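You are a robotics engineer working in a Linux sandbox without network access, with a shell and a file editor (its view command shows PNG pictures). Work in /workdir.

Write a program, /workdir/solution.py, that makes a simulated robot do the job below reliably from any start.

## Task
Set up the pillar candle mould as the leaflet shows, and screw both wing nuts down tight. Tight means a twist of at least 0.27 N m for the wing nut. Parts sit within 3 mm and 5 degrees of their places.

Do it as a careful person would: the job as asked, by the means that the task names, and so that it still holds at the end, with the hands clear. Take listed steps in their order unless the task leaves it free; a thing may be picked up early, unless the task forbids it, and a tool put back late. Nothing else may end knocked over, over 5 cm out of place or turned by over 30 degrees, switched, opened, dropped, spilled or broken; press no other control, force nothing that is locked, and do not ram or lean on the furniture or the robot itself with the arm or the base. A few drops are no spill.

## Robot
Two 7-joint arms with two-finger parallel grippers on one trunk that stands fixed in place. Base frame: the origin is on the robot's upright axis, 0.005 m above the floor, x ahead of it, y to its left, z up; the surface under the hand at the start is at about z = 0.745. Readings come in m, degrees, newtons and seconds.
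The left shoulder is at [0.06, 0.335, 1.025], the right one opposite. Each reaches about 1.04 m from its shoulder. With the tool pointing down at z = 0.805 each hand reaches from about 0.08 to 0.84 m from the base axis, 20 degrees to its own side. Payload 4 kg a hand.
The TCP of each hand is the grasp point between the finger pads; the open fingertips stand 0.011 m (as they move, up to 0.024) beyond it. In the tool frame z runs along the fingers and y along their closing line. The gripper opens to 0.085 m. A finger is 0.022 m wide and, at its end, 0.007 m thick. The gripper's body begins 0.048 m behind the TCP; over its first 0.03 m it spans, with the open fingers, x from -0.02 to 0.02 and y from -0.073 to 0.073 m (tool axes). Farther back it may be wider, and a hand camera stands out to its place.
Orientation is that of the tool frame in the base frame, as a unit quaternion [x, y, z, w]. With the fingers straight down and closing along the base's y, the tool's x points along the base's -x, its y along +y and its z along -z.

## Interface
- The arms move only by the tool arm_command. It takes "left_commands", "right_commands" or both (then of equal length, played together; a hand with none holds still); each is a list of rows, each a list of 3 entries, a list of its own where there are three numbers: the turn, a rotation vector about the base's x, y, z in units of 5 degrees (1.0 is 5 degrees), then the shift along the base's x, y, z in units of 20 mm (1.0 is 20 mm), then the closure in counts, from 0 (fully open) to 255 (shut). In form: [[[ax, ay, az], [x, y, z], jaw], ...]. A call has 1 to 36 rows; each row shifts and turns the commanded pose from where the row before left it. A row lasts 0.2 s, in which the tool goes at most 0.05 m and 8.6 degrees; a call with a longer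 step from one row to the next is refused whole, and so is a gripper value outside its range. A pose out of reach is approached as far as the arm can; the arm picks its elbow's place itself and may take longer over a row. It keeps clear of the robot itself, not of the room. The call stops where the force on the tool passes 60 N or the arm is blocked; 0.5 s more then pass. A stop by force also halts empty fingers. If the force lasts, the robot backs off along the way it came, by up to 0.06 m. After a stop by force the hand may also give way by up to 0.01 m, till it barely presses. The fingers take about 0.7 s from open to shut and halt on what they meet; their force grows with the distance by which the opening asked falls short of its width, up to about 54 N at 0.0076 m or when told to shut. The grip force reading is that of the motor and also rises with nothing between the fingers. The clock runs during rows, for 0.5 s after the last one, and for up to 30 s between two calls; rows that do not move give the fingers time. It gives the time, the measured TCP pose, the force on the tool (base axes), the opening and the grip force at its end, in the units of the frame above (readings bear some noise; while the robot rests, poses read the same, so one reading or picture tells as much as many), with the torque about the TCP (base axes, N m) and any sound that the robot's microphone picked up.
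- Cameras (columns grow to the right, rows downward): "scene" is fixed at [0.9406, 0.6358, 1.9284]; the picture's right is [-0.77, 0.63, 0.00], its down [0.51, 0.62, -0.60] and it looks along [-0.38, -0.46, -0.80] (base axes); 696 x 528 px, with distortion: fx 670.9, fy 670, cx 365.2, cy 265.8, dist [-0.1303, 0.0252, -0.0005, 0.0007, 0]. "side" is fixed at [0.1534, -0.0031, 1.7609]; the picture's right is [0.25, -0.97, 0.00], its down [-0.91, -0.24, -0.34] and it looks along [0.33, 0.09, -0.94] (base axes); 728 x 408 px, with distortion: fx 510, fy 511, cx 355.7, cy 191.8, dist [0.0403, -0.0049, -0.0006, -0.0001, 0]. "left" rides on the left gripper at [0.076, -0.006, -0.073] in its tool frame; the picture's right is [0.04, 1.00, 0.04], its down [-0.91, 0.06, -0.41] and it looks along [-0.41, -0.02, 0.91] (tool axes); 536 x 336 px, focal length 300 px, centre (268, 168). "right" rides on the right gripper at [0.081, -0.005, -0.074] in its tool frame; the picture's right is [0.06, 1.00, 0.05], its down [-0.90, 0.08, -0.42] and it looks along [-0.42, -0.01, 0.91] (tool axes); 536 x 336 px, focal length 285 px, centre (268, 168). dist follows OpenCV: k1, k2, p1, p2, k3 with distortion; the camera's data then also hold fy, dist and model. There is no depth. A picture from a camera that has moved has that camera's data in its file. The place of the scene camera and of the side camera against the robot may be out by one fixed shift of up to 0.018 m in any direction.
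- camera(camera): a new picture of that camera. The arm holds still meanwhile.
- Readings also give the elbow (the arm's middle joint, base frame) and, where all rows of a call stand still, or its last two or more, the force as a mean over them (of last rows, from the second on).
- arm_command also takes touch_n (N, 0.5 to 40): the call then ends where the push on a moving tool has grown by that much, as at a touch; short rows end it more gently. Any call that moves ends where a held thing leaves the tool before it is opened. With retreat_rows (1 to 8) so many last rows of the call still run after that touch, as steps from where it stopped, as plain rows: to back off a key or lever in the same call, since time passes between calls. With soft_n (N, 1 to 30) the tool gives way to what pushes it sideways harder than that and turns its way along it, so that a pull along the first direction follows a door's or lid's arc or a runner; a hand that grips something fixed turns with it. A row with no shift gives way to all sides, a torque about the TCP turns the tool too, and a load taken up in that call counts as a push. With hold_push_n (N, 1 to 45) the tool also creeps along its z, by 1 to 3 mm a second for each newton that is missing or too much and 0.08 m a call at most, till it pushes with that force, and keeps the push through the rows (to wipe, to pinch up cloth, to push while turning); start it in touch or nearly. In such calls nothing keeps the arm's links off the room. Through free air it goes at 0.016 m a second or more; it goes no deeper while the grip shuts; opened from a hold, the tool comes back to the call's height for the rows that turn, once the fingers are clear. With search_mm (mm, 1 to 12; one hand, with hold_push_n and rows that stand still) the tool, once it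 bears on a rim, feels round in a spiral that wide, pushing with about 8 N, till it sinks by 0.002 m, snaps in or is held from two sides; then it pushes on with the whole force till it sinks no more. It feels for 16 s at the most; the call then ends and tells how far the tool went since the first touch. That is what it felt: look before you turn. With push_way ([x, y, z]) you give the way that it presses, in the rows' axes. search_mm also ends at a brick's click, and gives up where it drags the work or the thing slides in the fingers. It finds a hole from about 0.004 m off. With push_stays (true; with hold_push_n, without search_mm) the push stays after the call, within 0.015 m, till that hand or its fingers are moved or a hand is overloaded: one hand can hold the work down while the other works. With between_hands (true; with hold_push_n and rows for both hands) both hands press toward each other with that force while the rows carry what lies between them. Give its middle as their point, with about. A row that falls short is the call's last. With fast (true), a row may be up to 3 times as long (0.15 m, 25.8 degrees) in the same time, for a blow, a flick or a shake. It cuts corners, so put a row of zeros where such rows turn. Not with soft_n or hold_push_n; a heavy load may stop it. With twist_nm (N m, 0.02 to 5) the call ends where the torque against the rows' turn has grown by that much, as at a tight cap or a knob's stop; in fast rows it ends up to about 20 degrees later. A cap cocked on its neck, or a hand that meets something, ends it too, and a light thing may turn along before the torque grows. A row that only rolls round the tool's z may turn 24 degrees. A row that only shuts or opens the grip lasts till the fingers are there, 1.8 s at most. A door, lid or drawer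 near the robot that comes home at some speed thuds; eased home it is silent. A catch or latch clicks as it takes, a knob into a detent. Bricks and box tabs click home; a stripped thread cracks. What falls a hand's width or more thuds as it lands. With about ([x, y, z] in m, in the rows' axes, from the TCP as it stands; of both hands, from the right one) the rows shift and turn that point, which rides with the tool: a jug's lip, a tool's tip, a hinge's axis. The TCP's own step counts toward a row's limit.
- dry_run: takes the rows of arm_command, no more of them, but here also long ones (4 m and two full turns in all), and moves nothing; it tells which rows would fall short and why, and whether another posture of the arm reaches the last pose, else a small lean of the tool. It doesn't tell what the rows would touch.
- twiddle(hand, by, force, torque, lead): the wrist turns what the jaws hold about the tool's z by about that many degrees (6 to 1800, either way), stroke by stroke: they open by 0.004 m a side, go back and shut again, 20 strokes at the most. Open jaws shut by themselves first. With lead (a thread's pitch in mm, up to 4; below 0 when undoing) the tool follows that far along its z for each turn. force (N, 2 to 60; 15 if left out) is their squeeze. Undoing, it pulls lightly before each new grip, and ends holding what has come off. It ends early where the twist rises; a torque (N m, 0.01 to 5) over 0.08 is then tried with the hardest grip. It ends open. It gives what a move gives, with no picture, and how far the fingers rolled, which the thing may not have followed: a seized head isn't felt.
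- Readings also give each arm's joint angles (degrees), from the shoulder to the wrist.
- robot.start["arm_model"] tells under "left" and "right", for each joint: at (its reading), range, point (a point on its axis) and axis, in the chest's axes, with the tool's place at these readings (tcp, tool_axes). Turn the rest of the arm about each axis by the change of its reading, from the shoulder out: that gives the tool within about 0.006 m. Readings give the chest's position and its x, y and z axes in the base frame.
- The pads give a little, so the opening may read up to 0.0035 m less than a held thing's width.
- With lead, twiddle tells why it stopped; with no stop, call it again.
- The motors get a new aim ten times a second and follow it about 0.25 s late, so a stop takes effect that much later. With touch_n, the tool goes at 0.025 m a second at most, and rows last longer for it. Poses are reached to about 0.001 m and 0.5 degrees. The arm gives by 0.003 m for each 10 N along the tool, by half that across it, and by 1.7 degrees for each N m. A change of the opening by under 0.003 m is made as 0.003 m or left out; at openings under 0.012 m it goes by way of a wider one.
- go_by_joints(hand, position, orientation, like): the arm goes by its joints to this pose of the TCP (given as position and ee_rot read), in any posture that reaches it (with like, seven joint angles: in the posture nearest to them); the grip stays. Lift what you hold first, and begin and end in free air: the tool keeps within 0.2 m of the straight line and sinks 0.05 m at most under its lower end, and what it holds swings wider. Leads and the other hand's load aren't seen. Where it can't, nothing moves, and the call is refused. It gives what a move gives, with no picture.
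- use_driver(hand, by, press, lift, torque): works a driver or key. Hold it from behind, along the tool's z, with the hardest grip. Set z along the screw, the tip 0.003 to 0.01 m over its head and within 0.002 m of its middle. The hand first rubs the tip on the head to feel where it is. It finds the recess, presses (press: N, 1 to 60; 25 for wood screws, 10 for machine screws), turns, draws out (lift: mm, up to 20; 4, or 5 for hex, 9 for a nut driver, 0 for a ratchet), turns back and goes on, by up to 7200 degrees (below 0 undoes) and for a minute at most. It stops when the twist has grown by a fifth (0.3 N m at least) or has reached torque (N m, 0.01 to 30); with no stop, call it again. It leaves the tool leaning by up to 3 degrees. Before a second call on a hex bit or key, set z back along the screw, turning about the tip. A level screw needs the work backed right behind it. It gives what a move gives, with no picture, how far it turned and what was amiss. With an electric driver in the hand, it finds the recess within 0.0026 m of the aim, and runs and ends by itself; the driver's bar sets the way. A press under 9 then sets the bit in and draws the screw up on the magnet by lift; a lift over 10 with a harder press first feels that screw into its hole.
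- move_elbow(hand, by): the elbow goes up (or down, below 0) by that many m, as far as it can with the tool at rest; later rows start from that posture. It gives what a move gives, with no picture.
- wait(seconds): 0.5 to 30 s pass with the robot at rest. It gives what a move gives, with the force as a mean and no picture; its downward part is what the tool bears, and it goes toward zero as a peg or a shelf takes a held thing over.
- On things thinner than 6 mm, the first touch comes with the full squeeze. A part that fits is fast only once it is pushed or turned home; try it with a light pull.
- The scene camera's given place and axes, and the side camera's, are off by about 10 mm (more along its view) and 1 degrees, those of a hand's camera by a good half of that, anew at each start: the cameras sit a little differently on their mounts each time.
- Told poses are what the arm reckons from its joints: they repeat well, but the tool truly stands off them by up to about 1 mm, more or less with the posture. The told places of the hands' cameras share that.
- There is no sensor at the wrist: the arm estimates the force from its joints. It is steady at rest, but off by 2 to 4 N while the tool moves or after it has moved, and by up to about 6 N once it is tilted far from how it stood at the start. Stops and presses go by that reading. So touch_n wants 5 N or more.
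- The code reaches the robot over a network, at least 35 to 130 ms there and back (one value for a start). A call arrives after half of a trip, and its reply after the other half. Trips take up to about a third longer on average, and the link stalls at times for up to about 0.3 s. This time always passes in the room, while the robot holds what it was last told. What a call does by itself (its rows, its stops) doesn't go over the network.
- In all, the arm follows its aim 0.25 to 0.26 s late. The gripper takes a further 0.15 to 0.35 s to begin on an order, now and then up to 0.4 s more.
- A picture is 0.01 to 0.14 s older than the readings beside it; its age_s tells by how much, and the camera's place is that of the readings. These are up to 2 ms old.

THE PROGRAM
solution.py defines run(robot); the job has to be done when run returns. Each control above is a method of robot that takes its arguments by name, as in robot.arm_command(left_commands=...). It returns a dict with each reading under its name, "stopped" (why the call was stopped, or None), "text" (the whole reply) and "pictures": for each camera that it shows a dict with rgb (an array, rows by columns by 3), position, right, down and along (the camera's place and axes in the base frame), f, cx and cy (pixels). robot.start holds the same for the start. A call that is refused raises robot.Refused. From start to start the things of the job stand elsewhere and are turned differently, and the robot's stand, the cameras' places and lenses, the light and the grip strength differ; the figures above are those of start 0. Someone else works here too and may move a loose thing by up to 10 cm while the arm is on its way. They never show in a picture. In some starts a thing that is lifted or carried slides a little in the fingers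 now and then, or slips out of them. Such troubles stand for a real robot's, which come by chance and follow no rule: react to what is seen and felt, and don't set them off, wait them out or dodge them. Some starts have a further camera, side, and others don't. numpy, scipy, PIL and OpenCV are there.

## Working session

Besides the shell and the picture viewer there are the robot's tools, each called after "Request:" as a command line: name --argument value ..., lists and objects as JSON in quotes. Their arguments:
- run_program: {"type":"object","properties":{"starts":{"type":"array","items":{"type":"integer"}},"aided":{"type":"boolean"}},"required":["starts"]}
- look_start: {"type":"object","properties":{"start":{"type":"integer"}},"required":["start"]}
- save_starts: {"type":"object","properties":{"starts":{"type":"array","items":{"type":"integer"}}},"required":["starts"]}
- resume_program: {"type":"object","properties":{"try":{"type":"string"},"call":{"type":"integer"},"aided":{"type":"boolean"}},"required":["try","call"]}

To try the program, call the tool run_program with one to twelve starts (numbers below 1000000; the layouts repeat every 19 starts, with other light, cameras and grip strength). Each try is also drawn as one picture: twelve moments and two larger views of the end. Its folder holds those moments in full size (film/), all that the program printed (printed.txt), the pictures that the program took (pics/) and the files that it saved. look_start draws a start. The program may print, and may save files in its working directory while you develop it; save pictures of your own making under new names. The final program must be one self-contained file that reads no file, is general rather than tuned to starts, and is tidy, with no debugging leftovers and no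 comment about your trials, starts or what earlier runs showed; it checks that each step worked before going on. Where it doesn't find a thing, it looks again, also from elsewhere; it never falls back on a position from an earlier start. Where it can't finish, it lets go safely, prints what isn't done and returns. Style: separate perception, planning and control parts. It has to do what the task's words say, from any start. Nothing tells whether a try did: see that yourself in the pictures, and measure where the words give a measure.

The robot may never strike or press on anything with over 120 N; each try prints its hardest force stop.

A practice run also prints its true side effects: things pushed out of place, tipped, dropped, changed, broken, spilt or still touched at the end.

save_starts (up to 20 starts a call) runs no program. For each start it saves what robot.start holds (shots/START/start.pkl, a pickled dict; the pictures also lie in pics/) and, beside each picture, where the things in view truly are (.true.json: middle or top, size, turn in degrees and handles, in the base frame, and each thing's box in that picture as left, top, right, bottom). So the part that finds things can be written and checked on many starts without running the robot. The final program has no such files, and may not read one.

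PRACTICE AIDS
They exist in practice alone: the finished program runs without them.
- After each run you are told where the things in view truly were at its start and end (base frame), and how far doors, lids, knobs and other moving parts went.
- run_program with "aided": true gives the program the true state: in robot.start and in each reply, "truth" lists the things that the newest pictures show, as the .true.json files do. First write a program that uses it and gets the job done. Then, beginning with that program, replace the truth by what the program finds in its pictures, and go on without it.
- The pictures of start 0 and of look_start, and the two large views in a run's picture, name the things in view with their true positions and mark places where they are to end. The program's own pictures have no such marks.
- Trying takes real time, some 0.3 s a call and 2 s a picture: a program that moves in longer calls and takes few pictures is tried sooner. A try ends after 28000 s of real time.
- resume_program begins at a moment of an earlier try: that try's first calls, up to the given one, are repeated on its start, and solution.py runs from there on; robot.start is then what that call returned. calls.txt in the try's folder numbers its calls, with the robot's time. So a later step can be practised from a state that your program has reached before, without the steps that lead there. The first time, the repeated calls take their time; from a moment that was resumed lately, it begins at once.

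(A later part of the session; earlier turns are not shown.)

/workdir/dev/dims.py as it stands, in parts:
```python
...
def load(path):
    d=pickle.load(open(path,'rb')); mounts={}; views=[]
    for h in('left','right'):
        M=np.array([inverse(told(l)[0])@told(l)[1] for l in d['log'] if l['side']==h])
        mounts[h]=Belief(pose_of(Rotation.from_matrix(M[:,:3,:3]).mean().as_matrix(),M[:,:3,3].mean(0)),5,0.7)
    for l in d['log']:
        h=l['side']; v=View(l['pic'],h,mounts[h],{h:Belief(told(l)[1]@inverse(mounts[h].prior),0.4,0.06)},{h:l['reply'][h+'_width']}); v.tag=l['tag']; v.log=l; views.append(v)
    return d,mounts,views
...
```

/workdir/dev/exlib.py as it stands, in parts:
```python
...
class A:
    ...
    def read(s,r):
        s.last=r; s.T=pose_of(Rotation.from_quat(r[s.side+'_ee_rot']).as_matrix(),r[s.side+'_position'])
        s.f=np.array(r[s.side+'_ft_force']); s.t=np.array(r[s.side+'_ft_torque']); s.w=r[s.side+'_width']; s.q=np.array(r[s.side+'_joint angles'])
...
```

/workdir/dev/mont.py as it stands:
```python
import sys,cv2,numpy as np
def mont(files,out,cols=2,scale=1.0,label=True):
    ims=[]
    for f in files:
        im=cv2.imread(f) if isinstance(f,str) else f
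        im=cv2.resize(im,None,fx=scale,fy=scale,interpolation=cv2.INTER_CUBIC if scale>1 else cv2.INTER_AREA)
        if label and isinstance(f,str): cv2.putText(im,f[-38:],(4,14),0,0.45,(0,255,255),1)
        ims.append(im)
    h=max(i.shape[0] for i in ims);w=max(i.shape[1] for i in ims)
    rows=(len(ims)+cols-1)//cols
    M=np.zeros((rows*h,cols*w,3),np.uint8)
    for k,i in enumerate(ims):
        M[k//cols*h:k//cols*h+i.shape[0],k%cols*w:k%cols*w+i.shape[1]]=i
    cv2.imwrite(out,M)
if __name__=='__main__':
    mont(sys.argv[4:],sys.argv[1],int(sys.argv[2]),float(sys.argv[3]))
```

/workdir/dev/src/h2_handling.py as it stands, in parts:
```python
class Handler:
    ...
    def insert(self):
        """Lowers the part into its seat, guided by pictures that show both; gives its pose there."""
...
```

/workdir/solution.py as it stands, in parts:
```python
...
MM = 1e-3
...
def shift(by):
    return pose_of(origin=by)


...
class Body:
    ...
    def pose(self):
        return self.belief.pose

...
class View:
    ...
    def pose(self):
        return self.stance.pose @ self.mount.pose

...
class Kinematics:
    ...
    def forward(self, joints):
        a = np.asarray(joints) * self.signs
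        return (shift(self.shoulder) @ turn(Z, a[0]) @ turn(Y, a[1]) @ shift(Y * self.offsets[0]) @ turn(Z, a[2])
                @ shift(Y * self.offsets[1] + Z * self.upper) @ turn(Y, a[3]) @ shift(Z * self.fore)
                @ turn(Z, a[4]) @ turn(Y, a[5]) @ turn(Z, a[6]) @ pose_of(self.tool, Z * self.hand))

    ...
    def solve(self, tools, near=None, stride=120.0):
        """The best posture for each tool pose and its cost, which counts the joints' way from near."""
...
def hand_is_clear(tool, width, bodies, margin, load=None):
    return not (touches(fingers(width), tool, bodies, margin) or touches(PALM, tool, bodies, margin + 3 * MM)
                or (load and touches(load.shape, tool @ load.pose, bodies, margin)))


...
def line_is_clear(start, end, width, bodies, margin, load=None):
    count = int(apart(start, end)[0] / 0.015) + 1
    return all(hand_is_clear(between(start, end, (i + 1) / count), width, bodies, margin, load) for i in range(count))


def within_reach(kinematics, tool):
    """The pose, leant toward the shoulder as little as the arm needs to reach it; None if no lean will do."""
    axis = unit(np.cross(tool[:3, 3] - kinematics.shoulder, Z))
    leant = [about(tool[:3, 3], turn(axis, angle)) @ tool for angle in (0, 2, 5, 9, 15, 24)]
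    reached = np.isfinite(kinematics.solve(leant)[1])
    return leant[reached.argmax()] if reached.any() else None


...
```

```bash
cd /workdir && cut -c1-210 runs/021_start23/printed.txt | head -150
```

```text
#50 85s stock ['band [441.5 -266.9] t0', 'bar [559.5 -299.3] t7', 'half [417.5 239.5] t0', 'half [431.8 408.3] t0', 'pin [542.3 374.1] t0', 'nut [362.4 -289.2] t108', 'nut [613. -344.9] t90']
#56 109s relocate pin 0.83 2 moved [0.1 -0.1 -0.1] err [0.4 0.1 0.1] t0/0
#56 109s plan left w4.1 lean 0>0 seat 0 to [464.3 -14.7 765.4] t0 0s
#62 117s confirm True 0.88 [-0.1 0.1 0.2] err [0.3 0.2 0.3] t0/0
#65 122s pick w4.0 [0.1 0.2 -0.1]
#70 134s load pin 0.90 [0.7 -0. -0.] [-0.1 -0.6 -0.] err [0.6 -0.1 0.5] t1/0
#70 134s mould True 0.83 [0.4 -0.1 0.3] 0.1 err [0.7 0.4 -0.]
#72 137s feel True [0.2 -0.3 4.8] f [-0.9 1.5 0.8]
#82 148s seat True pin 0.84 [0.6 0.2 0.8] err [0.9 -0.1 0.6] t0/0 mould True 0.84 [-0.1 0.2 -0.2] -0.1 err [0.5 0.5 -0.2]
A pin is in its seat.
#88 154s relocate half 0.68 2 moved [0.6 -0.2 1.3] err [1.1 0.3 1.4] t0/0
#88 154s plan right w51.1 lean 0>0 seat 0 to [464.8 -14.3 769.7] t0 0s
#94 166s confirm True 0.82 [0.1 0.1 -0.4] err [1.2 0.4 1.] t0/0
#97 171s pick w51.2 [-0.5 -0.4 0.7]
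#102 184s load half 0.72 [-1.5 -0. 7.9] [-0. -1. -0.1] err [0.1 0.5 -0.2] t1/1
#102 184s mould True 0.73 [-0.9 0. -0.2] -0.0 err [-0.3 0.1 -0.4]
#107 188s load half 0.76 [-0. -0. -0.] [-0. -0. -0.] err [0.3 -0.1 -0.2] t0/0
#107 188s mould True 0.75 [0.1 0. 0.] -0.1 err [-0.2 0.1 -0.3]
#109 191s feel True [0.8 -0.5 4.4] f [-0.6 -0.7 -4.1]
#119 201s seat True half 0.84 [0.1 -0.3 0.3] err [-0.2 0.3 -0.3] t0/0 mould True 0.82 [0.1 0.2 -0.1] 0.0 err [-0.2 0.4 -0.4] pin 0.82
A half is in its seat.
#127 213s relocate half 0.76 2 moved [0.2 -0.1 1.1] err [0. 0.2 0.8] t0/0
#127 213s plan left w51.1 lean 8>8 seat 1 to [463.5 -14.8 769.4] t0 0s
#133 221s confirm True 0.75 [0.2 -0. 0.1] err [0.2 0.1 0.9] t0/0
#136 226s pick w51.2 [-0.1 -0.5 0.3]
#141 243s load half 0.79 [0.4 -0. 0.1] [-0.2 0.1 0.2] err [0.3 1.1 0.2] t0/1
#141 243s mould True 0.75 [0.4 -0.3 0.6] 0.1 err [0.3 0.3 0.2]
#143 246s feel True [0.3 0.5 4.6] f [-0.8 2.3 -1.5]
#153 258s seat True half 0.86 [-0. 0.3 0.3] err [0.6 0. 0.2] t0/0 mould True 0.86 [0. 0.1 -0.1] 0.0 err [0.2 0.4 0.1] pin 0.78 half 0.71
A half is in its seat.
#161 273s relocate band 0.79 2 moved [-0.5 0.2 -1.2] err [0. 0.3 0.4] t0/0
#161 273s plan right w58.4 lean 0>0 seat 0 to [464.3 -14.6 815.7] t0 1s
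#165 278s confirm True 0.85 [-0.2 -0.2 -0.5] err [-0.2 0.1 -0.1] t0/0
#168 283s pick w57.9 [-0.1 -0.5 0.2]
#173 292s load band 0.74 [-0.5 -0. 0.] [0.2 -0.1 -0.] err [-0.6 -0.1 -0.5] t0/0
#173 292s mould True 0.78 [-0.3 -0. -0.4] -0.0 err [-0. 0.3 -0.4]
#175 297s feel True [0.4 -0.4 3.9] f [-0.6 -0.6 0.9]
#187 311s seat True band 0.83 [0.6 -0.1 0.3] err [-0.3 0.6 -0.2] t0/0 mould True 0.84 [0.2 0. -0.] 0.1 err [0.1 0.4 -0.4] pin 0.69 half 0.83 half 0.61
A band is in its seat.
#195 319s relocate bar 0.85 2 moved [0.1 0.5 0.2] err [0.6 0.2 -0.3] t8/7
#195 319s plan right w20.4 lean 8>0 seat 0 to [464.1 -14.6 871.6] t0 1s
#199 324s confirm True 0.88 [0. 0.3 0.] err [0.6 0.5 -0.2] t8/7
#202 328s pick w20.3 [0.4 0.1 -0.4]
#203 330s !! stopped:stopped in row 8 (right hand): the held thing left the tool; the commanded pose is now the measured one
Setback: the part left the fingers.
#211 338s stock ['bar [569.3 -299.3] t0']
#217 345s relocate bar 0.86 2 moved [-0.5 0. -0.] err [-0.2 0.7 -0.1] t0/0
#217 345s plan right w20.4 lean 0>0 seat 0 to [464.1 -14.6 871.6] t0 0s
#222 354s confirm True 0.85 [0.3 -0.2 0.1] err [0.1 0.5 -0.] t0/0
#225 357s pick w20.3 [-0.4 0.1 0.3]
#230 365s load bar 0.74 [0.1 -0. -0.] [0.1 -0.4 -0.2] err [-0.1 0.3 -0.6] t1/0
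#230 365s mould True 0.67 [-0.2 -0.2 -0.3] 0.1 err [0. 0.2 -0.6]
#232 368s feel True [0.7 -0.1 4.5] f [-0.7 0. -1.1]
#242 380s seat True bar 0.84 [-0.6 -0.5 -0.1] err [-0.4 -0.2 -1.2] t1/0 mould True 0.77 [0.1 0.4 -0.6] -0.2 err [-0.1 0.6 -1.2] pin 0.24 half 0.77 half 0.73 band 0.70
A bar is in its seat.
#248 388s relocate nut 0.58 2 moved [-1. -0.2 -0.4] err [-0.6 0.6 -0.2] t114/114
#248 388s plan right w39.8 lean 32>57 seat None to [407.5 -253.8 772.6] t26 3s
#252 397s confirm True 0.80 [-0. -0.3 0.1] err [-0.6 0.3 -0.2] t114/114
#257 403s pick w40.0 [-0.8 -0.6 -1.1]
#258 404s !! stopped:stopped in row 5 (right hand): the held thing left the tool; the commanded pose is now the measured one
Setback: the part left the fingers.
#266 414s relocate nut 0.70 2 moved [-1.1 -0.1 1.9] err [-0.1 0.1 -0.1] t94/94
#266 414s plan right rough w29.9 lean 3>3 seat None to [661.7 -371.1 765.9] t94 7s
#272 427s confirm True 0.76 [-0.1 -0. 0.2] err [-0.2 0. 0.2] t94/94
#277 433s pick w19.2 [0.3 1. 0.5]
#278 434s !! stopped:stopped in row 4 (right hand): the held thing left the tool; the commanded pose is now the measured one
Setback: the part left the fingers.
#286 443s stock ['nut [606. -361.6] t99']
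#292 452s relocate nut 0.65 2 moved [-0. -0.3 -0.1] err [-1. 0.1 -0.9] t97/97
#292 452s plan right rough w32.3 lean 2>2 seat None to [643.7 -391.8 765.9] t97 7s
#298 468s confirm True 0.78 [0. 0.1 0.3] err [-1. 0.3 -0.6] t97/97
#303 475s pick w16.3 [0.2 -0.7 -0.3]
#307 481s feel False [-0.1 0.1 2.9] f [-3. -0.8 5.5]
#318 493s relocate nut 0.74 2 moved [-1.6 -6.9 -1.6] err [-0.6 0.1 -1.1] t97/97
#318 493s plan right w39.8 lean 29>53 seat None to [643.2 -410. 759.4] t14 3s
#324 506s confirm True 0.81 [0.3 0.2 0.4] err [-0.2 0.3 -0.8] t97/97
#329 513s pick w40.0 [-0.4 0.4 -0.3]
#333 530s feel True [0.7 -0.1 3.7] f [-3. -1.1 -0.6]
#343 542s relocate nut 0.79 2 moved [-2.9 0.2 -0.8] err [0.1 0.2 -1.4] t0/0
#343 542s plan right w39.8 lean 0>0 seat 0 to [519.1 16.5 888.1] t0 0s
#347 547s confirm True 0.75 [-0.1 -0.1 0.3] err [0. 0.1 -1.1] t0/0
#350 552s pick w39.7 [0.5 0.3 -0.3]
#355 562s load nut 0.75 [-0.3 -0. -0.1] [0.1 0.3 -0.4] err [0.3 -0.7 -1.] t0/0
#355 562s mould True 0.84 [-0.4 -0.7 0.3] -0.1 err [-0.2 -0.2 -0.9]
#357 565s feel True [0. 0. 6.6] f [0.1 -0.1 -1.5]
#360 566s load nut 0.77 [0.2 0. -0.] [0. -0. -0.3] err [-0.6 -0.7 -0.9] t0/0
#360 566s mould True 0.74 [-0.7 -0.1 -0.1] -0.4 err [-0.7 -0.6 -1.]
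#362 569s feel True [0.1 0.4 7.2] f [-1.3 -0.6 -0.1]
#363 586s GROPE ['the right tool went since the first touch: [0.0029, -0.0014, -0.0009]']
#366 588s load nut 0.77 [-0.3 -0. -0.1] [0.1 0.2 -0.3] err [-0.2 -1. -0.8] t0/0
#366 588s mould True 0.76 [1.1 -6.4 -0.3] 2.8 err [-0.7 -0.8 -2.4]
Setback: the arm fell short of its aim.
#370 599s feel True [0.8 -0.1 6.3] f [-2.8 0.1 0.5]
#380 610s relocate nut 0.73 2 moved [1.2 -0.9 0.4] err [0.2 0.2 -0.7] t0/0
#380 610s plan right w39.8 lean 0>0 seat 0 to [521.3 12.4 888.] t0 0s
#386 622s confirm True 0.63 [-0.4 -0.5 -0.3] err [-0.2 -0.3 -1.1] t0/0
#389 626s pick w39.7 [-0.1 0. -0.4]
#394 645s load nut 0.74 [-0.2 0. -0.1] [-0. 0.4 -0.1] err [-0.4 -1.1 -0.7] t0/0
#394 645s mould True 0.80 [11.8 -12.2 -0.1] -7.7 err [-1.3 -1. -1.5]
#399 650s load nut 0.76 [0.1 0. -0.1] [-0.1 0.1 0.] err [-0. -0.9 -0.4] t0/0
#399 650s mould True 0.78 [0.1 0.5 0.3] 0.0 err [-1.4 -0.5 -1.2]
#401 652s feel True [1.1 0.2 6.4] f [-2.4 -0.4 -0.9]
#404 654s load nut 0.76 [-0. -0. -0.1] [0. 0.1 -0.4] err [-0.1 -0.7 -1.] t0/0
#404 654s mould True 0.80 [-0.3 -0.2 -0.1] -0.0 err [-1.7 -0.7 -1.4]
#406 656s feel True [2.1 -0.5 6.6] f [0.4 -1.8 -1.6]
#407 664s !! stopped:stopped in row 2 (right hand): it sank and bears again, or is held from two sides; the commanded pose is now the measured one
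#407 664s GROPE ['the right tool went since the first touch: [0.0026, 0.0011, -0.0003]', 'stopped in row 2 (right hand): it sank and bears again, or is held from two sides; the commanded pose is now the measure
Setback: stopped in row 2 (right hand): it sank and bears again, or is held from two sides; the commanded pose is now the measured one.
Giving up: the arm fell short of its aim.
#409 666s !! stopped:stopped in row 4 (right hand): the held thing left the tool; the commanded pose is now the measured one
Not done: placing a nut, placing a nut, tightening a nut, tightening a nut.
#409 666s cpu 64.768040432
```

```bash
cd /workdir && cat > /tmp/a.py <<'E'
import pickle,numpy as np,sys
np.set_printoptions(precision=1,suppress=True,linewidth=200)
for s,rng in ((23,range(350,409)),):
    d=pickle.load(open(f'runs/021_start{s}/tape.pkl','rb'))
    for t in d['start']['truth']:
        if t['name'] in('mould base','wing nut'): print(t)
    for i in rng:
        n,k,r=d['rec'][i]
        if n=='camera':
            print(i+1,'cam',[(t['name'],np.array(t['centre'])*1000,t['tilt']) for t in r.get('truth',[]) if t['name'] in('mould base','wing nut') and t['centre'][2]>0.8])
        else:
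            print(i+1,n,len(k.get('right_commands',[])),[a for a in k if 'comm' not in a and n=='arm_command'],np.array(r['right_position'])*1000,np.array(r['right_ft_force']),r['right_width'],(r['stopped'] or '')[:90])
E
python3 /tmp/a.py | sed 's/array//g' | cut -c1-230
```

```text
{'name': 'mould base', 'centre': [0.464, -0.015, 0.824], 'size': [0.174, 0.098, 0.134], 'yaw': -151.0, 'tilt': 0, 'foot_top_z': [0.757, 0.891]}
{'name': 'wing nut', 'centre': [0.362, -0.29, 0.775], 'size': [0.04, 0.017, 0.023], 'yaw': 82.0, 'tilt': 114, 'foot_top_z': [0.763, 0.787]}
{'name': 'wing nut', 'centre': [0.612, -0.344, 0.765], 'size': [0.04, 0.017, 0.023], 'yaw': 13.0, 'tilt': 93, 'foot_top_z': [0.751, 0.78]}
351 arm_command 14 [] [ 643.  -409.5  945.6] [-1.8 -0.9 -3. ] 0.0397 
352 go_by_joints 0 [] [518.6  17.2 946.3] [-1.  -2.3 -1.6] 0.0397 
353 arm_command 4 ['touch_n'] [519.   17.3 926.7] [-3.   0.6  1. ] 0.0397 
354 arm_command 1 [] [519.   17.3 926.5] [-2.2  0.8 -1.1] 0.0397 
355 cam [('mould base', ([464., -15., 824.]), 0), ('wing nut', ([519.,  17., 909.]), 0)]
356 arm_command 1 [] [517.6  15.8 927.6] [-2.1 -2.3 -1. ] 0.0397 
357 arm_command 3 ['touch_n'] [518.7  16.3 920.4] [ 0.1 -0.1 -1.5] 0.0397 stopped in row 3 (right hand): the force on the tool changed by as much as was asked; the 
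358 arm_command 1 [] [518.   15.4 927.5] [-0.3 -0.7 -1.2] 0.0397 
359 arm_command 1 [] [518.4  15.8 927.2] [-1.3 -2.2 -1.2] 0.0397 
360 cam [('mould base', ([464., -15., 824.]), 0), ('wing nut', ([519.,  16., 910.]), 0)]
361 arm_command 1 [] [517.6  14.9 926.2] [-4.   1.5 -2.5] 0.0397 
362 arm_command 3 ['touch_n'] [518.5  15.7 920.8] [-1.3 -0.6 -0.1] 0.0397 stopped in row 3 (right hand): the force on the tool changed by as much as was asked; the 
363 arm_command 2 ['hold_push_n', 'search_mm', 'push_way'] [521.7  14.5 920. ] [1.  2.8 3.3] 0.0397 
364 arm_command 1 [] [521.3  14.2 920.5] [ 3.2  4.1 -5.9] 0.0397 
365 arm_command 1 [] [521.2  13.6 920.5] [ 4.   3.  -6.4] 0.0397 
366 cam [('mould base', ([468., -20., 825.]), 0), ('wing nut', ([522.,  14., 903.]), 0)]
367 arm_command 2 [] [518.2  10.8 932.7] [ -3.5  -2.  -20.5] 0.04 
368 go_by_joints 0 [] [ 644.  -409.8  881.1] [-1.6  1.5 -3.3] 0.04 
369 arm_command 16 ['touch_n'] [ 644.  -409.4  800.3] [-0.5 -0.3  0. ] 0.04 
370 arm_command 4 ['touch_n'] [ 644.8 -409.9  788.2] [-2.8  0.1  0.5] 0.04 stopped in row 4 (right hand): the force on the tool changed by as much as was asked; the 
371 arm_command 1 [] [ 644.3 -409.6  788. ] [-0.9 -1.  -1.2] 0.0496 
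372 arm_command 3 [] [ 644.5 -409.7  816.2] [-4.  -1.1 -2.5] 0.0496 
373 arm_command 5 [] [ 644.1 -409.9  947.2] [-1.2 -1.7 -1. ] 0.0496 
374 arm_command 1 [] [ 644.1 -409.9  947. ] [-2.4 -2.1 -0.3] 0.0851 
375 go_by_joints 0 [] [ 608.4 -400.1  827.5] [-0.4 -1.   0. ] 0.0851 
376 arm_command 1 [] [ 608.6 -400.2  827.7] [-0.3 -1.   0. ] 0.0851 
377 cam [('mould base', ([485., -24., 824.]), 0)]
378 go_by_joints 0 [] [ 574.4 -443.5  819.5] [-1.4  0.4 -0.2] 0.0851 
379 arm_command 1 [] [ 574.5 -443.3  819.2] [-2.3  0.2 -0.3] 0.0851 
380 cam [('mould base', ([485., -24., 824.]), 0)]
381 arm_command 1 [] [ 574.5 -443.3  819.2] [-2.3  0.2 -0.3] 0.0504 
382 arm_command 1 [] [ 574.1 -443.5  834.9] [-0.1 -2.5 -1.5] 0.0504 
383 go_by_joints 0 [] [ 644.6 -411.   834.3] [-2.1 -2.5 -3.1] 0.0504 
384 arm_command 4 ['touch_n'] [ 643.8 -411.   814.2] [-2.1 -1.3 -1.4] 0.0504 
385 arm_command 1 [] [ 644.2 -410.7  814.6] [-2.3 -1.4 -1.5] 0.0504 
386 cam [('mould base', ([485., -24., 824.]), 0)]
387 arm_command 1 ['touch_n'] [ 643.3 -411.6  813.7] [-0.8 -1.5 -1.6] 0.0504 
388 arm_command 6 ['touch_n'] [ 643.4 -411.1  786. ] [-0.4 -1.1 -0.9] 0.0504 
389 arm_command 1 [] [ 643.9 -411.3  786.4] [-2.2 -2.  -1.1] 0.0397 
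390 arm_command 14 [] [ 643.5 -411.8  945.9] [-2.1 -2.8 -4. ] 0.0397 
391 go_by_joints 0 [] [520.8  12.  946. ] [-0.7 -2.3 -2.1] 0.0397 
392 arm_command 4 ['touch_n'] [521.3  12.1 926.7] [-2.7 -0.4 -0.2] 0.0397 
393 arm_command 1 [] [521.2  12.1 926.7] [-2.4 -0.7 -0.6] 0.0397 
394 cam [('mould base', ([485., -24., 824.]), 0), ('wing nut', ([521.,  13., 909.]), 0)]
395 arm_command 2 [] [521.1  12.  946.8] [-1.7 -2.5 -1.4] 0.0397 
396 go_by_joints 0 [] [541.4   0.3 946.2] [-2.7 -1.8 -2.7] 0.0397 
397 arm_command 4 ['touch_n'] [541.3   0.9 926.3] [-1.4 -1.6 -0.2] 0.0397 
398 arm_command 1 [] [541.3   1.1 926.6] [-1.5 -1.6 -0.1] 0.0397 
399 cam [('mould base', ([485., -24., 824.]), 0), ('wing nut', ([541.,   2., 909.]), 0)]
400 arm_command 1 [] [541.4   1.1 926.6] [-1.4 -1.6 -0.2] 0.0397 
401 arm_command 3 ['touch_n'] [542.4   1.5 920. ] [-2.4 -0.4 -0.9] 0.0397 stopped in row 3 (right hand): the force on the tool changed by as much as was asked; the 
402 arm_command 1 [] [541.3   1.7 929.3] [-0.2 -1.  -1.3] 0.0397 
403 arm_command 1 [] [541.2   1.2 927. ] [-1.1  0.5 -0.3] 0.0397 
404 cam [('mould base', ([485., -24., 824.]), 0), ('wing nut', ([541.,   2., 910.]), 0)]
405 arm_command 1 [] [541.5   1.1 926.5] [-1.8 -1.9 -2.7] 0.0397 
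406 arm_command 3 ['touch_n'] [542.8   0.6 919.9] [ 0.4 -1.8 -1.6] 0.0397 stopped in row 3 (right hand): the force on the tool changed by as much as was asked; the 
407 arm_command 2 ['hold_push_n', 'search_mm', 'push_way'] [545.4   1.7 919.7] [ 3.2  0.2 -3.7] 0.0397 stopped in row 2 (right hand): it sank and bears again, or is held from two sides; the com
408 arm_command 2 [] [541.6   0.4 930.8] [ -4.3  -2.6 -23.3] 0.04 
409 arm_command 4 [] [ 543.5    1.4 1029.8] [-1.6 -0.7 -1.2] 0.0 stopped in row 4 (right hand): the held thing left the tool; the commanded pose is now the
```

```bash
cd /workdir && grep -n "" runs/021_start20/printed.txt | cut -c1-200 | sed -n '62,140p'
```

```text
62:#284 469s load bar 0.86 [0. 0.1 3.5] [0. -1.8 -0.] err [1. -0.1 0.4] t2/2
63:#284 469s mould True 0.63 [0. 0.2 -0.] -0.3 err [0.3 -0. -0.8]
64:#286 472s feel True [0.5 0.2 5.1] f [0.2 -0.1 0.2]
65:#296 484s seat True bar 0.80 [0.2 -0.4 0.5] err [-0.5 0.1 -0.7] t0/0 mould True 0.76 [0. 0.5 0.] 0.1 err [0.2 0.5 -0.7] pin 0.28 half 0.70 half 0.66 band 0.82
66:A bar is in its seat.
67:#302 491s relocate nut 0.82 2 moved [-0. 1. 1.9] err [-0.5 -0.2 -0.3] t114/114
68:#302 491s plan right w37.9 lean 39>49 seat None to [502.3 -432. 765.4] t26 4s
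69:#308 504s confirm True 0.78 [0.1 -0.1 0.1] err [-0.4 -0.3 -0.2] t114/114
70:#313 510s pick w38.1 [-1.3 0.1 -1.7]
71:#317 525s feel True [-0.6 -0.3 4.8] f [-1.4 0.1 -0.4]
72:#327 537s relocate nut 0.66 2 moved [2.8 5.4 0.2] err [-0.2 -0.6 -0.5] t0/0
73:#327 537s plan right w37.9 lean 0>0 seat 0 to [576.9 -33.6 875.4] t0 0s
74:#331 547s confirm True 0.76 [0.2 0.4 -0.3] err [-0. -0.2 -0.7] t0/0
75:#334 551s pick w37.6 [0. -0.2 0.]
76:#339 560s load nut 0.80 [-0.2 0. -0.1] [-0. 0.1 0.1] err [-0.8 0.1 -0.3] t0/0
77:#339 560s mould True 0.78 [-0.6 0.2 0.] -0.1 err [-0.4 0.6 -0.7]
78:#341 562s feel True [0.1 -0.2 4.4] f [0.5 0.3 0.4]
79:#351 580s stroke -70>33 nut 0.83 [-0.4 0.7 0.4] gap 7.2 err [-0.8 0.8 0.2] mould True 0.77 [-0. 0.1 -0.2] 0.2 | 10/-.02 14/-.01 14/.00
80:#361 592s stroke -86>32 nut 0.80 [-1.4 1.1 -0.7] gap 7.5 err [-0.9 0.7 -0.2] mould True 0.71 [-0.1 -0.4 -0.8] 0.1 | 7/-.01 12/.00 12/-.03
81:#371 605s stroke -88>32 nut 0.84 [-1.2 0.6 -0.] gap 7.1 err [-0.7 0.6 0.3] mould True 0.74 [0.2 -0.2 -0.1] 0.2 | 8/-.09 12/-.08 15/.03
82:#381 618s stroke -90>32 nut 0.84 [-0.3 0. -0.3] gap 7.0 err [-0.9 -0.4 0.9] mould True 0.76 [-0.2 -0.2 -0.3] 0.1 | 9/-.04 12/-.04 13/-.02
83:#391 630s stroke -90>32 nut 0.83 [-1. 0.8 -0.8] gap 5.4 err [-0.9 -0.1 0.2] mould True 0.76 [0.2 0.6 0.9] -0.3 | 10/.01 13/.01 14/.07
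84:#410 653s stroke -90>10 nut 0.84 [-1.3 1.2 -0.8] gap 5.5 err [-1. 0.6 0.7] mould True 0.78 [-0.2 0.1 -0.6] 0.5 | 10/-.14 13/-.14 -0/.02S 19/.02 27/.02 31/.01 32/.05 31/.00 31/.05 30/.05 32/.07 31/.
85:#419 661s stroke 10>64 nut 0.80 [-0.7 0.1 -0.9] gap 4.1 err [0.2 0.6 0.1] mould True 0.73 [0.7 -0. 0.8] 0.3 | 10/.06 13/.06 12/.10
86:#428 674s stroke -56>40 nut 0.82 [-0.1 1.4 -0.1] gap 4.2 err [-0.4 0.4 -0.1] mould True 0.78 [0. 0.4 -0.3] 0.1 | 11/.00 11/-.03
87:#438 687s stroke -92>29 nut 0.82 [-1. 0.7 -1.] gap 3.8 err [-0.7 0.1 0.5] mould True 0.73 [-0.3 -0.2 0.] -0.3 | 8/.10 13/.12 12/.02
88:#456 708s stroke -90>17 nut 0.82 [-1. 0.9 -0.6] gap 3.1 err [-0.5 -0. 0.8] mould True 0.75 [0.1 -0.1 0.] -0.0 | 10/-.03 0/.27S 20/.26 28/.26 32/.25 33/.22 32/.12 33/.06 32/.00 32/.03 33/-.06
89:#466 720s stroke 18>82 nut 0.73 [-0.3 0.1 -0.4] gap 1.7 err [0.2 -0.4 -0.1] mould True 0.81 [0.4 -0.3 0.5] 0.2 | 20/-.05 30/-.04 35/-.05 36/.06
90:#475 732s stroke -49>44 nut 0.81 [-0.4 1.3 -0.5] gap 2.3 err [-0.1 0.3 -0.1] mould True 0.82 [-0.1 0.3 -0.6] 0.0 | 8/.05 9/.01
91:#492 752s stroke -90>-29 nut 0.81 [-1. 0.8 -0.3] gap 2.0 err [-0.4 0. 0.6] mould True 0.75 [-0.2 -0.1 -0.1] -0.2 | 20/.10 29/.08 32/.10 0/-.19S 21/.09 29/.01 31/.11 33/.51 28/.23 29/.68
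92:A wing nut is tight.
93:#502 763s relocate nut 0.82 2 moved [0.3 0.6 1.] err [-0.5 0.3 -0.2] t114/114
94:#502 763s plan left w37.9 lean 39>61 seat None to [440.7 -379.7 763.8] t14 2s
95:#505 775s pick w47.7 [16.2 670.9 -458.8]
96:Setback: there is no clear way.
97:#513 786s relocate nut 0.72 2 moved [-0. -0.9 -0.1] err [-0.5 -0.6 -0.3] t113/114
98:#513 786s plan right w37.9 lean 23>64 seat None to [406.3 -438. 765.4] t26 3s
99:#519 797s confirm True 0.78 [0.1 0.7 -0.2] err [-0.4 0.1 -0.5] t114/114
100:#524 804s pick w38.1 [0.2 -0.2 -0.7]
101:#528 817s feel True [0.2 -0.2 6.2] f [-0.8 1. -0.3]
102:#538 829s relocate nut 0.59 2 moved [2.8 4.6 -0.1] err [-0.2 -0.4 -0.7] t0/0
103:#538 829s plan right w37.9 lean 0>0 seat 1 to [457.6 -49.6 874.8] t0 0s
104:#544 843s confirm True 0.76 [-0.1 0.5 -0.1] err [-0.3 0. -0.8] t0/0
105:#547 847s pick w37.6 [0.3 0.1 0.]
106:#552 856s load nut 0.80 [0.3 0. 0.2] [-0. -0.2 -0.1] err [-0.8 0.5 1.6] t0/0
107:#552 856s mould True 0.80 [1.7 7.2 1.2] -5.8 err [-0.3 0.4 -0.2]
108:#557 861s load nut 0.78 [-0.1 -0. 0.1] [-0. 0.1 -0.1] err [-1.2 1. 0.9] t0/0
109:#557 861s mould True 0.80 [0.1 -0.2 0.1] -0.0 err [-0.2 0.2 -0.1]
110:#559 863s feel True [-0.3 0.2 4.8] f [-0.8 0.5 0.7]
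111:#568 880s stroke -62>27 nut 0.76 [-0.6 0.7 -1.] gap 7.1 err [-0.2 0.5 0.4] mould True 0.80 [0.7 -0. -0.6] 0.1 | 11/-.04 11/.04
112:#577 892s stroke -94>12 nut 0.76 [-0.2 0.5 -0.4] gap 6.5 err [-0.5 0.5 -0.2] mould True 0.79 [-0.4 0.3 0.1] -0.0 | 10/.01 11/.08
113:#585 900s stroke 12>77 nut 0.82 [-0.3 -0. 0.4] gap 5.7 err [-0.1 0.3 0.7] mould True 0.76 [0.1 -0.3 0.7] -0.1 | 13/-.06 11/-.02
114:#594 911s stroke -27>41 nut 0.81 [0.4 1.3 -0.9] gap 6.9 err [-0.1 1.2 0.5] mould True 0.69 [0.4 -0.2 -1.4] -0.6 | 10/-.03 12/-.09
115:#603 923s stroke -77>18 nut 0.80 [-1.3 1. -1.] gap 5.2 err [-0.7 0.6 0.6] mould True 0.86 [-0.5 0.5 0.8] 0.9 | 12/.02 13/.03
116:#611 932s stroke 18>72 nut 0.83 [-0.7 0.1 -0.6] gap 4.9 err [0.2 -0.6 0.7] mould True 0.76 [0.3 -0.2 0.4] -0.2 | 8/-.06 13/.11
117:#620 944s stroke -32>34 nut 0.80 [0.5 1.9 -0.5] gap 5.7 err [0.1 0.6 0.4] mould True 0.66 [0.5 -0. -1.] -1.0 | 11/-.13 10/-.05
118:#629 956s stroke -71>21 nut 0.78 [-1. 0.8 -0.9] gap 4.0 err [-0.4 0.1 0.4] mould True 0.85 [-0.4 0.5 0.6] 1.1 | 12/.02 13/.08
119:#637 964s stroke 21>71 nut 0.84 [0.2 -0.3 -0.1] gap 4.5 err [0.2 -0.6 0.5] mould True 0.83 [-0.1 -0.5 -0.4] -0.3 | 10/.04 14/-.05
120:#646 975s stroke -32>34 nut 0.82 [-0.1 0.9 0.2] gap 3.8 err [-0.4 0.5 1.1] mould True 0.80 [-0. 0.4 0.3] -0.3 | 12/.03 12/.11
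121:#655 989s stroke -86>16 nut 0.75 [-0.7 0.4 -1.1] gap 2.7 err [-0.2 -0.1 0.2] mould True 0.84 [0.3 -0.1 0.2] 0.6 | 12/-.11 12/.08
122:#663 996s stroke 16>74 nut 0.82 [0.2 0.2 -0.1] gap 2.8 err [0.4 -0.1 1.] mould True 0.77 [0.1 0.1 -0.3] -0.1 | 11/.05 12/-.03
123:#672 1008s stroke -31>34 nut 0.82 [0.4 1.1 -0.9] gap 2.0 err [-0. 0.6 0.4] mould True 0.87 [-0.2 0.1 0.3] -0.1 | 12/-.05 12/.01
124:#681 1021s stroke -70>26 nut 0.80 [-0.9 0.8 -0.4] gap 2.2 err [-0.5 0.5 0.1] mould True 0.78 [-0.5 0. -0.5] -0.4 | 10/.02 11/-.06
125:#699 1043s stroke -95>-10 nut 0.80 [-0.7 0.3 -0.2] gap 1.8 err [-0.9 0.3 0.8] mould True 0.60 [-0.5 -0.1 0.] -0.3 | 24/.02 32/.02 3/-.22S 21/-.21 34/-.37 36/.19 37/.32 33/.14 34/.65 35/.59 32/.37
126:A wing nut is tight.
127:The mould is set up and both wing nuts are tight.
128:#705 1052s cpu 66.940136113
```

```bash
cd /workdir && cat > /tmp/a.py <<'E'
import pickle,numpy as np,sys,cv2
sys.path.insert(0,'dev')
from mont import mont
ims=[]
for s,ns in ((23,(355,366)),(20,(339,346))):
    d=pickle.load(open(f'runs/021_start{s}/tape.pkl','rb'))
    for n in ns:
        while d['rec'][n-1][0]!='camera': n+=1
        _,k,r=d['rec'][n-1]
        print(s,n,[t for t in r['truth'] if t['name'] in('wing nut','mould base','top bar')])
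        im=r['pictures']['right']['rgb'][...,::-1]
        ims.append(np.ascontiguousarray(im[170:310,190:370]))
mont(ims,'view/a.png',2,3.2)
E
python3 /tmp/a.py
```

```text
23 355 [{'name': 'mould base', 'centre': [0.464, -0.015, 0.824], 'size': [0.174, 0.098, 0.134], 'yaw': -151.0, 'tilt': 0, 'foot_top_z': [0.757, 0.891]}, {'name': 'top bar', 'centre': [0.464, -0.015, 0.877], 'size': [0.156, 0.02, 0.01], 'yaw': -151.0, 'tilt': 0, 'foot_top_z': [0.872, 0.882]}, {'name': 'wing nut', 'centre': [0.363, -0.289, 0.775], 'size': [0.04, 0.017, 0.023], 'yaw': 84.0, 'tilt': 114, 'foot_top_z': [0.763, 0.787]}, {'name': 'wing nut', 'centre': [0.519, 0.017, 0.909], 'size': [0.04, 0.017, 0.023], 'yaw': -135.0, 'tilt': 0, 'foot_top_z': [0.898, 0.921]}]
23 366 [{'name': 'mould base', 'centre': [0.468, -0.02, 0.825], 'size': [0.174, 0.098, 0.134], 'yaw': -148.0, 'tilt': 0, 'foot_top_z': [0.757, 0.892]}, {'name': 'top bar', 'centre': [0.468, -0.019, 0.877], 'size': [0.156, 0.02, 0.01], 'yaw': -148.0, 'tilt': 0, 'foot_top_z': [0.872, 0.883]}, {'name': 'wing nut', 'centre': [0.363, -0.289, 0.775], 'size': [0.04, 0.017, 0.023], 'yaw': 84.0, 'tilt': 114, 'foot_top_z': [0.763, 0.787]}, {'name': 'wing nut', 'centre': [0.522, 0.014, 0.903], 'size': [0.04, 0.017, 0.023], 'yaw': -135.0, 'tilt': 0, 'foot_top_z': [0.892, 0.914]}]
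20 339 [{'name': 'mould base', 'centre': [0.517, -0.042, 0.814], 'size': [0.166, 0.093, 0.128], 'yaw': -172.0, 'tilt': 0, 'foot_top_z': [0.751, 0.878]}, {'name': 'top bar', 'centre': [0.518, -0.042, 0.865], 'size': [0.148, 0.019, 0.01], 'yaw': -172.0, 'tilt': 0, 'foot_top_z': [0.86, 0.869]}, {'name': 'wing nut', 'centre': [0.578, -0.033, 0.895], 'size': [0.038, 0.016, 0.021], 'yaw': 36.0, 'tilt': 0, 'foot_top_z': [0.884, 0.906]}, {'name': 'wing nut', 'centre': [0.441, -0.384, 0.768], 'size': [0.038, 0.016, 0.021], 'yaw': -98.0, 'tilt': 114, 'foot_top_z': [0.756, 0.779]}]
20 346 [{'name': 'mould base', 'centre': [0.517, -0.042, 0.814], 'size': [0.166, 0.093, 0.128], 'yaw': -172.0, 'tilt': 0, 'foot_top_z': [0.751, 0.878]}, {'name': 'top bar', 'centre': [0.517, -0.041, 0.865], 'size': [0.148, 0.019, 0.01], 'yaw': -172.0, 'tilt': 0, 'foot_top_z': [0.86, 0.869]}, {'name': 'wing nut', 'centre': [0.577, -0.034, 0.886], 'size': [0.038, 0.016, 0.021], 'yaw': -142.0, 'tilt': 0, 'foot_top_z': [0.876, 0.897]}, {'name': 'wing nut', 'centre': [0.441, -0.384, 0.768], 'size': [0.038, 0.016, 0.021], 'yaw': -98.0, 'tilt': 114, 'foot_top_z': [0.756, 0.779]}]
```

View /workdir/view/a.png

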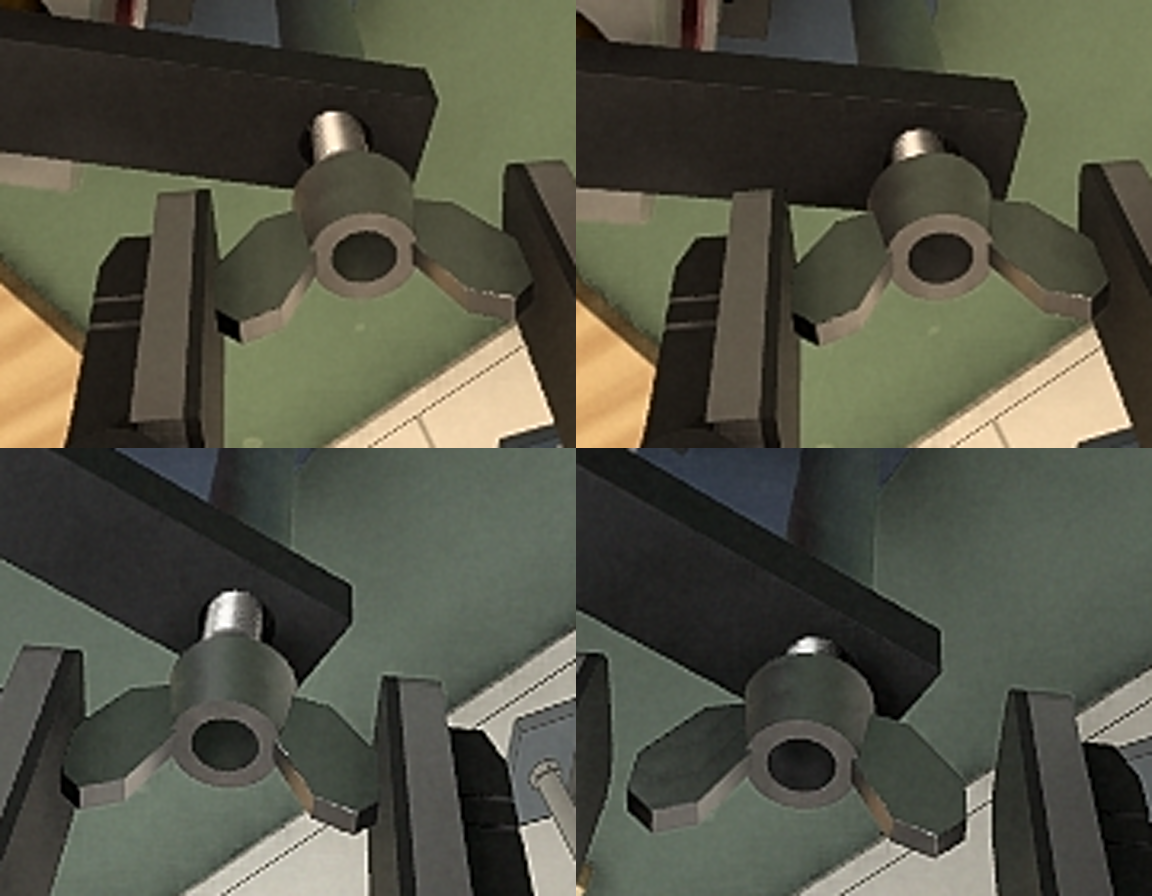

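```bash
cd /workdir && cat > /tmp/a.py <<'E'
import pickle,numpy as np,sys
from scipy.spatial.transform import Rotation as R
np.set_printoptions(precision=0,suppress=True,linewidth=200)
d=pickle.load(open(f'runs/021_start20/tape.pkl','rb'))
for i in [*range(339,364),*range(557,590)]:
    n,k,r=d['rec'][i]
    if n=='arm_command' and abs(np.sum([x[0] for x in k['right_commands']]))>5 or i in(339,557):
        print(i+1,round(np.sum([x[0] for x in k['right_commands']])*5),np.array(r['right_joint angles']),np.array(r['right_elbow'])*1000,r["right joints allow a turn about the tool's z of"], round(r['clock']-d['rec'][i-1][2].get('clock',0),1))
print(np.array(d['start']['arm_model']['right']['range']))
E
python3 /tmp/a.py
```

```text
340 0 [ 23.  46. -16.  63.  12.  72.  89.] [ 341. -218. 1317.] [300.0, -100.0] 560.9
342 -180 [ 41.  46.  25.  65. -19.  72. -70.] [ 294. -132. 1313.] [120.0, -280.0] 5.2
344 179 [  6.  58. -60.  64.  48.  81.  70.] [ 412. -300. 1254.] [300.0, -110.0] 3.2
351 -160 [ 56.  57.  65.  66. -50.  84. -33.] [ 264.  -40. 1251.] [150.0, -260.0] 2.6
354 180 [  5.  62. -69.  63.  55.  86.  86.] [ 427. -309. 1230.] [320.0, -90.0] 2.9
361 -176 [ 54.  54.  59.  66. -45.  81. -32.] [ 268.  -53. 1265.] [150.0, -260.0] 2.7
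364 180 [  4.  64. -74.  64.  60.  88.  88.] [ 436. -317. 1214.] [320.0, -90.0] 2.8
558 0 [ 19.  35. -29.  87.  19.  62.  75.] [ 290. -257. 1370.] [320.0, -130.0] 861.9
560 -166 [ 45.  33.  13.  89.  -8.  59. -67.] [ 227. -173. 1378.] [150.0, -300.0] 4.8
562 180 [ -1.  58. -78.  87.  57.  81.  62.] [ 412. -345. 1255.] [330.0, -120.0] 3.0
568 -152 [ 58.  36.  35.  90. -22.  62. -27.] [ 196. -123. 1365.] [180.0, -270.0] 2.3
571 180 [  0.  53. -72.  88.  51.  76.  94.] [ 393. -339. 1282.] [360.0, -90.0] 3.0
577 -180 [ 71.  43.  60.  91. -39.  69. -12.] [ 164.  -57. 1328.] [180.0, -270.0] 3.1
585 -78 [ 77.  57.  84.  91. -56.  84. -77.] [ 149.   14. 1251.] [110.0, -350.0] 1.8
588 180 [  6.  43. -52.  88.  36.  67.  27.] [ 344. -306. 1334.] [280.0, -170.0] 2.7
[[-175.  175.]
 [-126.  126.]
 [-175.  175.]
 [   2.  145.]
 [-175.  175.]
 [-117.  117.]
 [-175.  175.]]
```

```bash
cd /workdir && sed -n '10,40p' runs/021_start20/printed.txt | cut -c1-170; cat > dev/replay.py <<'E'
"""replay.py RUN [patch.py]: replays a try's tape with the try's own solution.py, offline"""
import sys,os,pickle
run_dir='/workdir/runs/'+sys.argv[1]
G={'__name__':'sol'}; sys.modules['sol']=type(sys)('sol'); G=sys.modules['sol'].__dict__
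exec(compile(open(run_dir+'/solution.py').read(),run_dir+'/solution.py','exec'),G)
d=pickle.load(open(run_dir+'/tape.pkl','rb'))
class End(BaseException): pass
class Dummy:
    class Refused(Exception): pass
    start=d['start']
    def __getattr__(s,n): raise End
G['OUT']='/tmp/ov'; G['End']=End; os.makedirs('/tmp/ov',exist_ok=True); G['overlay']=lambda *a:None; G['say']=lambda *a:None
if len(sys.argv)>2: exec(open(sys.argv[2]).read(),G)
try: G['plain_run'](G['Tape'](Dummy(),d['rec'],d['start']))
except End: pass
E
cat > /tmp/p.py <<'E'
old_route=find_route
def find_route(arm,goal,bodies):
    r=old_route(arm,goal,bodies)
    if r is None:
        print(NOW['n'],'NOROUTE',sys._getframe(2).f_code.co_name,arm.side,arm.aim[:3,3]/MM,goal[:3,3]/MM,arm.joints,goal[:3,2])
        k=arm.kinematics; posture=k.solve([goal],arm.joints)[0][0]; print(' posture',posture)
        for level in np.arange(min(arm.aim[2, 3], goal[2, 3]), 1.25, 0.04):
            first, last = (pose if pose[2, 3] >= level else within_reach(k, shift(Z * (level - pose[2, 3])) @ pose) for pose in (arm.aim, goal))
            if first is None or last is None: print('  ',level,first is None,last is None); break
            begin = arm.joints if first is arm.aim else k.solve([first], arm.joints, stride=5)[0][0]
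            end = posture if last is goal else k.solve([last], posture, stride=5)[0][0]
            way = np.linspace(begin, end, int(abs(end - begin).max() / 2.5) + 3)
            print('  ',round(level,2),{b.kind for b in bodies for j in way if not hand_is_clear(k.forward(j),arm.width,[b],12*MM,arm.load)},{b.kind for b in bodies if not line_is_clear(goal,last,arm.width,[b],.5*MM,arm.load)})
    return r
E
export OMP_NUM_THREADS=1 OPENBLAS_NUM_THREADS=1; time python3 dev/replay.py 021_start20 /tmp/p.py
```

```text
A pin is in its seat.
#90 148s relocate half 0.68 2 moved [0.1 -0.1 0.1] err [0. 0.8 -0.3] t0/0
#90 148s plan right w48.6 lean 0>0 seat 0 to [517.2 -41.7 761.6] t0 0s
#96 162s confirm True 0.70 [-0.4 0.1 0.1] err [-0.4 0.9 -0.3] t0/0
#99 167s pick w48.8 [0.2 -0. -0.1]
#104 181s load half 0.82 [-0.1 0. 6.3] [-0. 1. 0.1] err [0.5 -0.1 0.3] t1/1
#104 181s mould True 0.75 [-0.2 -0.4 0.4] -0.1 err [-0.3 -0.1 -0.5]
#109 185s load half 0.83 [0. 0. 0.] [-0. 0. -0.] err [0.8 -0. 0.5] t0/0
#109 185s mould True 0.75 [0.2 0.1 -0.] 0.1 err [-0.1 -0. -0.5]
#111 188s feel True [0. 0. 5.] f [-0.4 1.1 0.3]
#123 201s seat True half 0.75 [-0.2 0.1 0.7] err [0.6 -0. 0.3] t0/0 mould True 0.81 [0.2 0. 0.1] 0.1 err [0. 0. -0.4] pin 0.88
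A half is in its seat.
#131 213s relocate half 0.70 2 moved [0. -0.6 -0.5] err [0.1 0.5 -0.9] t0/0
#131 213s plan left w48.6 lean 0>0 seat 1 to [516.7 -42. 762.2] t0 0s
#135 220s confirm True 0.76 [0. -0.2 0.1] err [0.1 0.3 -0.8] t0/0
#138 225s pick w48.8 [-0.2 -0.1 0.1]
#139 227s !! stopped:stopped in row 8 (left hand): the held thing left the tool; the commanded pose is now the measured one
Setback: the part left the fingers.
#147 236s stock ['half [609.6 147.1] t90']
#153 246s relocate half 0.78 2 moved [-0.8 -0.1 -0.3] err [-0.2 0.1 0.7] t90/90
#153 246s plan right w21.4 lean 45>45 seat None to [594.8 193.8 761.8] t0 2s
#159 261s confirm True 0.77 [-0.5 -0. 0.] err [-0.7 0. 0.7] t90/90
#162 266s pick w21.6 [0.6 -0. 0.3]
Setback: there is no clear way.
#166 270s feel False [0.9 0.5 4.1] f [-1. 1.7 5.2]
#179 285s relocate half 0.73 2 moved [0.8 -0.9 -0.5] err [0. 0.1 0.2] t90/90
#179 285s plan left w21.4 lean 38>53 seat None to [599.8 175.2 761.8] t0 2s
#185 299s confirm True 0.74 [-0.2 0. -0.1] err [-0.1 0.1 0.] t90/90
#188 304s pick w21.6 [-0.3 0.4 0.]
#192 318s feel True [0.2 -0.4 3.8] f [-0.1 1.7 2.]
#202 328s relocate half 0.69 2 moved [-1.9 -3.9 -1.] err [0.1 0.1 -0.8] t0/0
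A pin is in its seat.
A half is in its seat.
Setback: the part left the fingers.
162 NOROUTE set_down right [583.5 123.8 815.6] [563.2 199.7 858.2] [ 41.2  48.3  -0.8 101.2  -9.4 -14.9   5.4] [ 0.6 -0.4 -0.7]
 posture [ 60.8  74.8 -15.   27.5  59.4  87.4  76.5]
   0.82 {'table', 'board'} set()
   0.86 {'table', 'board'} set()
   0.9 {'table', 'board'} set()
   0.94 {'table', 'hand', 'board'} set()
   0.98 {'hand'} {'hand'}
   1.02 {'hand'} {'hand'}
   1.06 {'hand'} {'hand'}
   1.1 {'hand'} {'hand'}
   1.14 {'hand'} {'hand'}
   1.18 {'hand'} {'hand'}
   1.22 {'hand'} {'hand'}
Setback: there is no clear way.
A half is in its seat.
A band is in its seat.
A bar is in its seat.
A wing nut is tight.
505 NOROUTE pick left [ 222.4  328.7 1125.4] [ 415.7 -379.8  801.3] [ -0.1 -24.9  -0.1 109.9   0.   90.1  -0.1] [ 0.6 -0.1 -0.8]
 posture [ 72.5  74.2 -15.   35.5  56.3  65.   90.1]
   0.8 {'hand'} {'hand'}
   0.84 {'hand'} {'hand'}
   0.88 {'hand'} {'hand'}
   0.92 {'hand'} {'hand'}
   0.96 {'hand'} {'hand'}
   1.0 {'hand'} {'hand'}
   1.04 {'hand'} {'hand'}
   1.08 {'hand'} {'hand'}
   1.12 {'hand'} {'hand'}
   1.16 {'hand'} {'hand'}
   1.2 {'hand'} {'hand'}
   1.24 {'hand'} {'hand'}
Setback: there is no clear way.
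A wing nut is tight.
The mould is set up and both wing nuts are tight.
real	1m2.707s
user	1m2.298s
sys	0m0.344s
```

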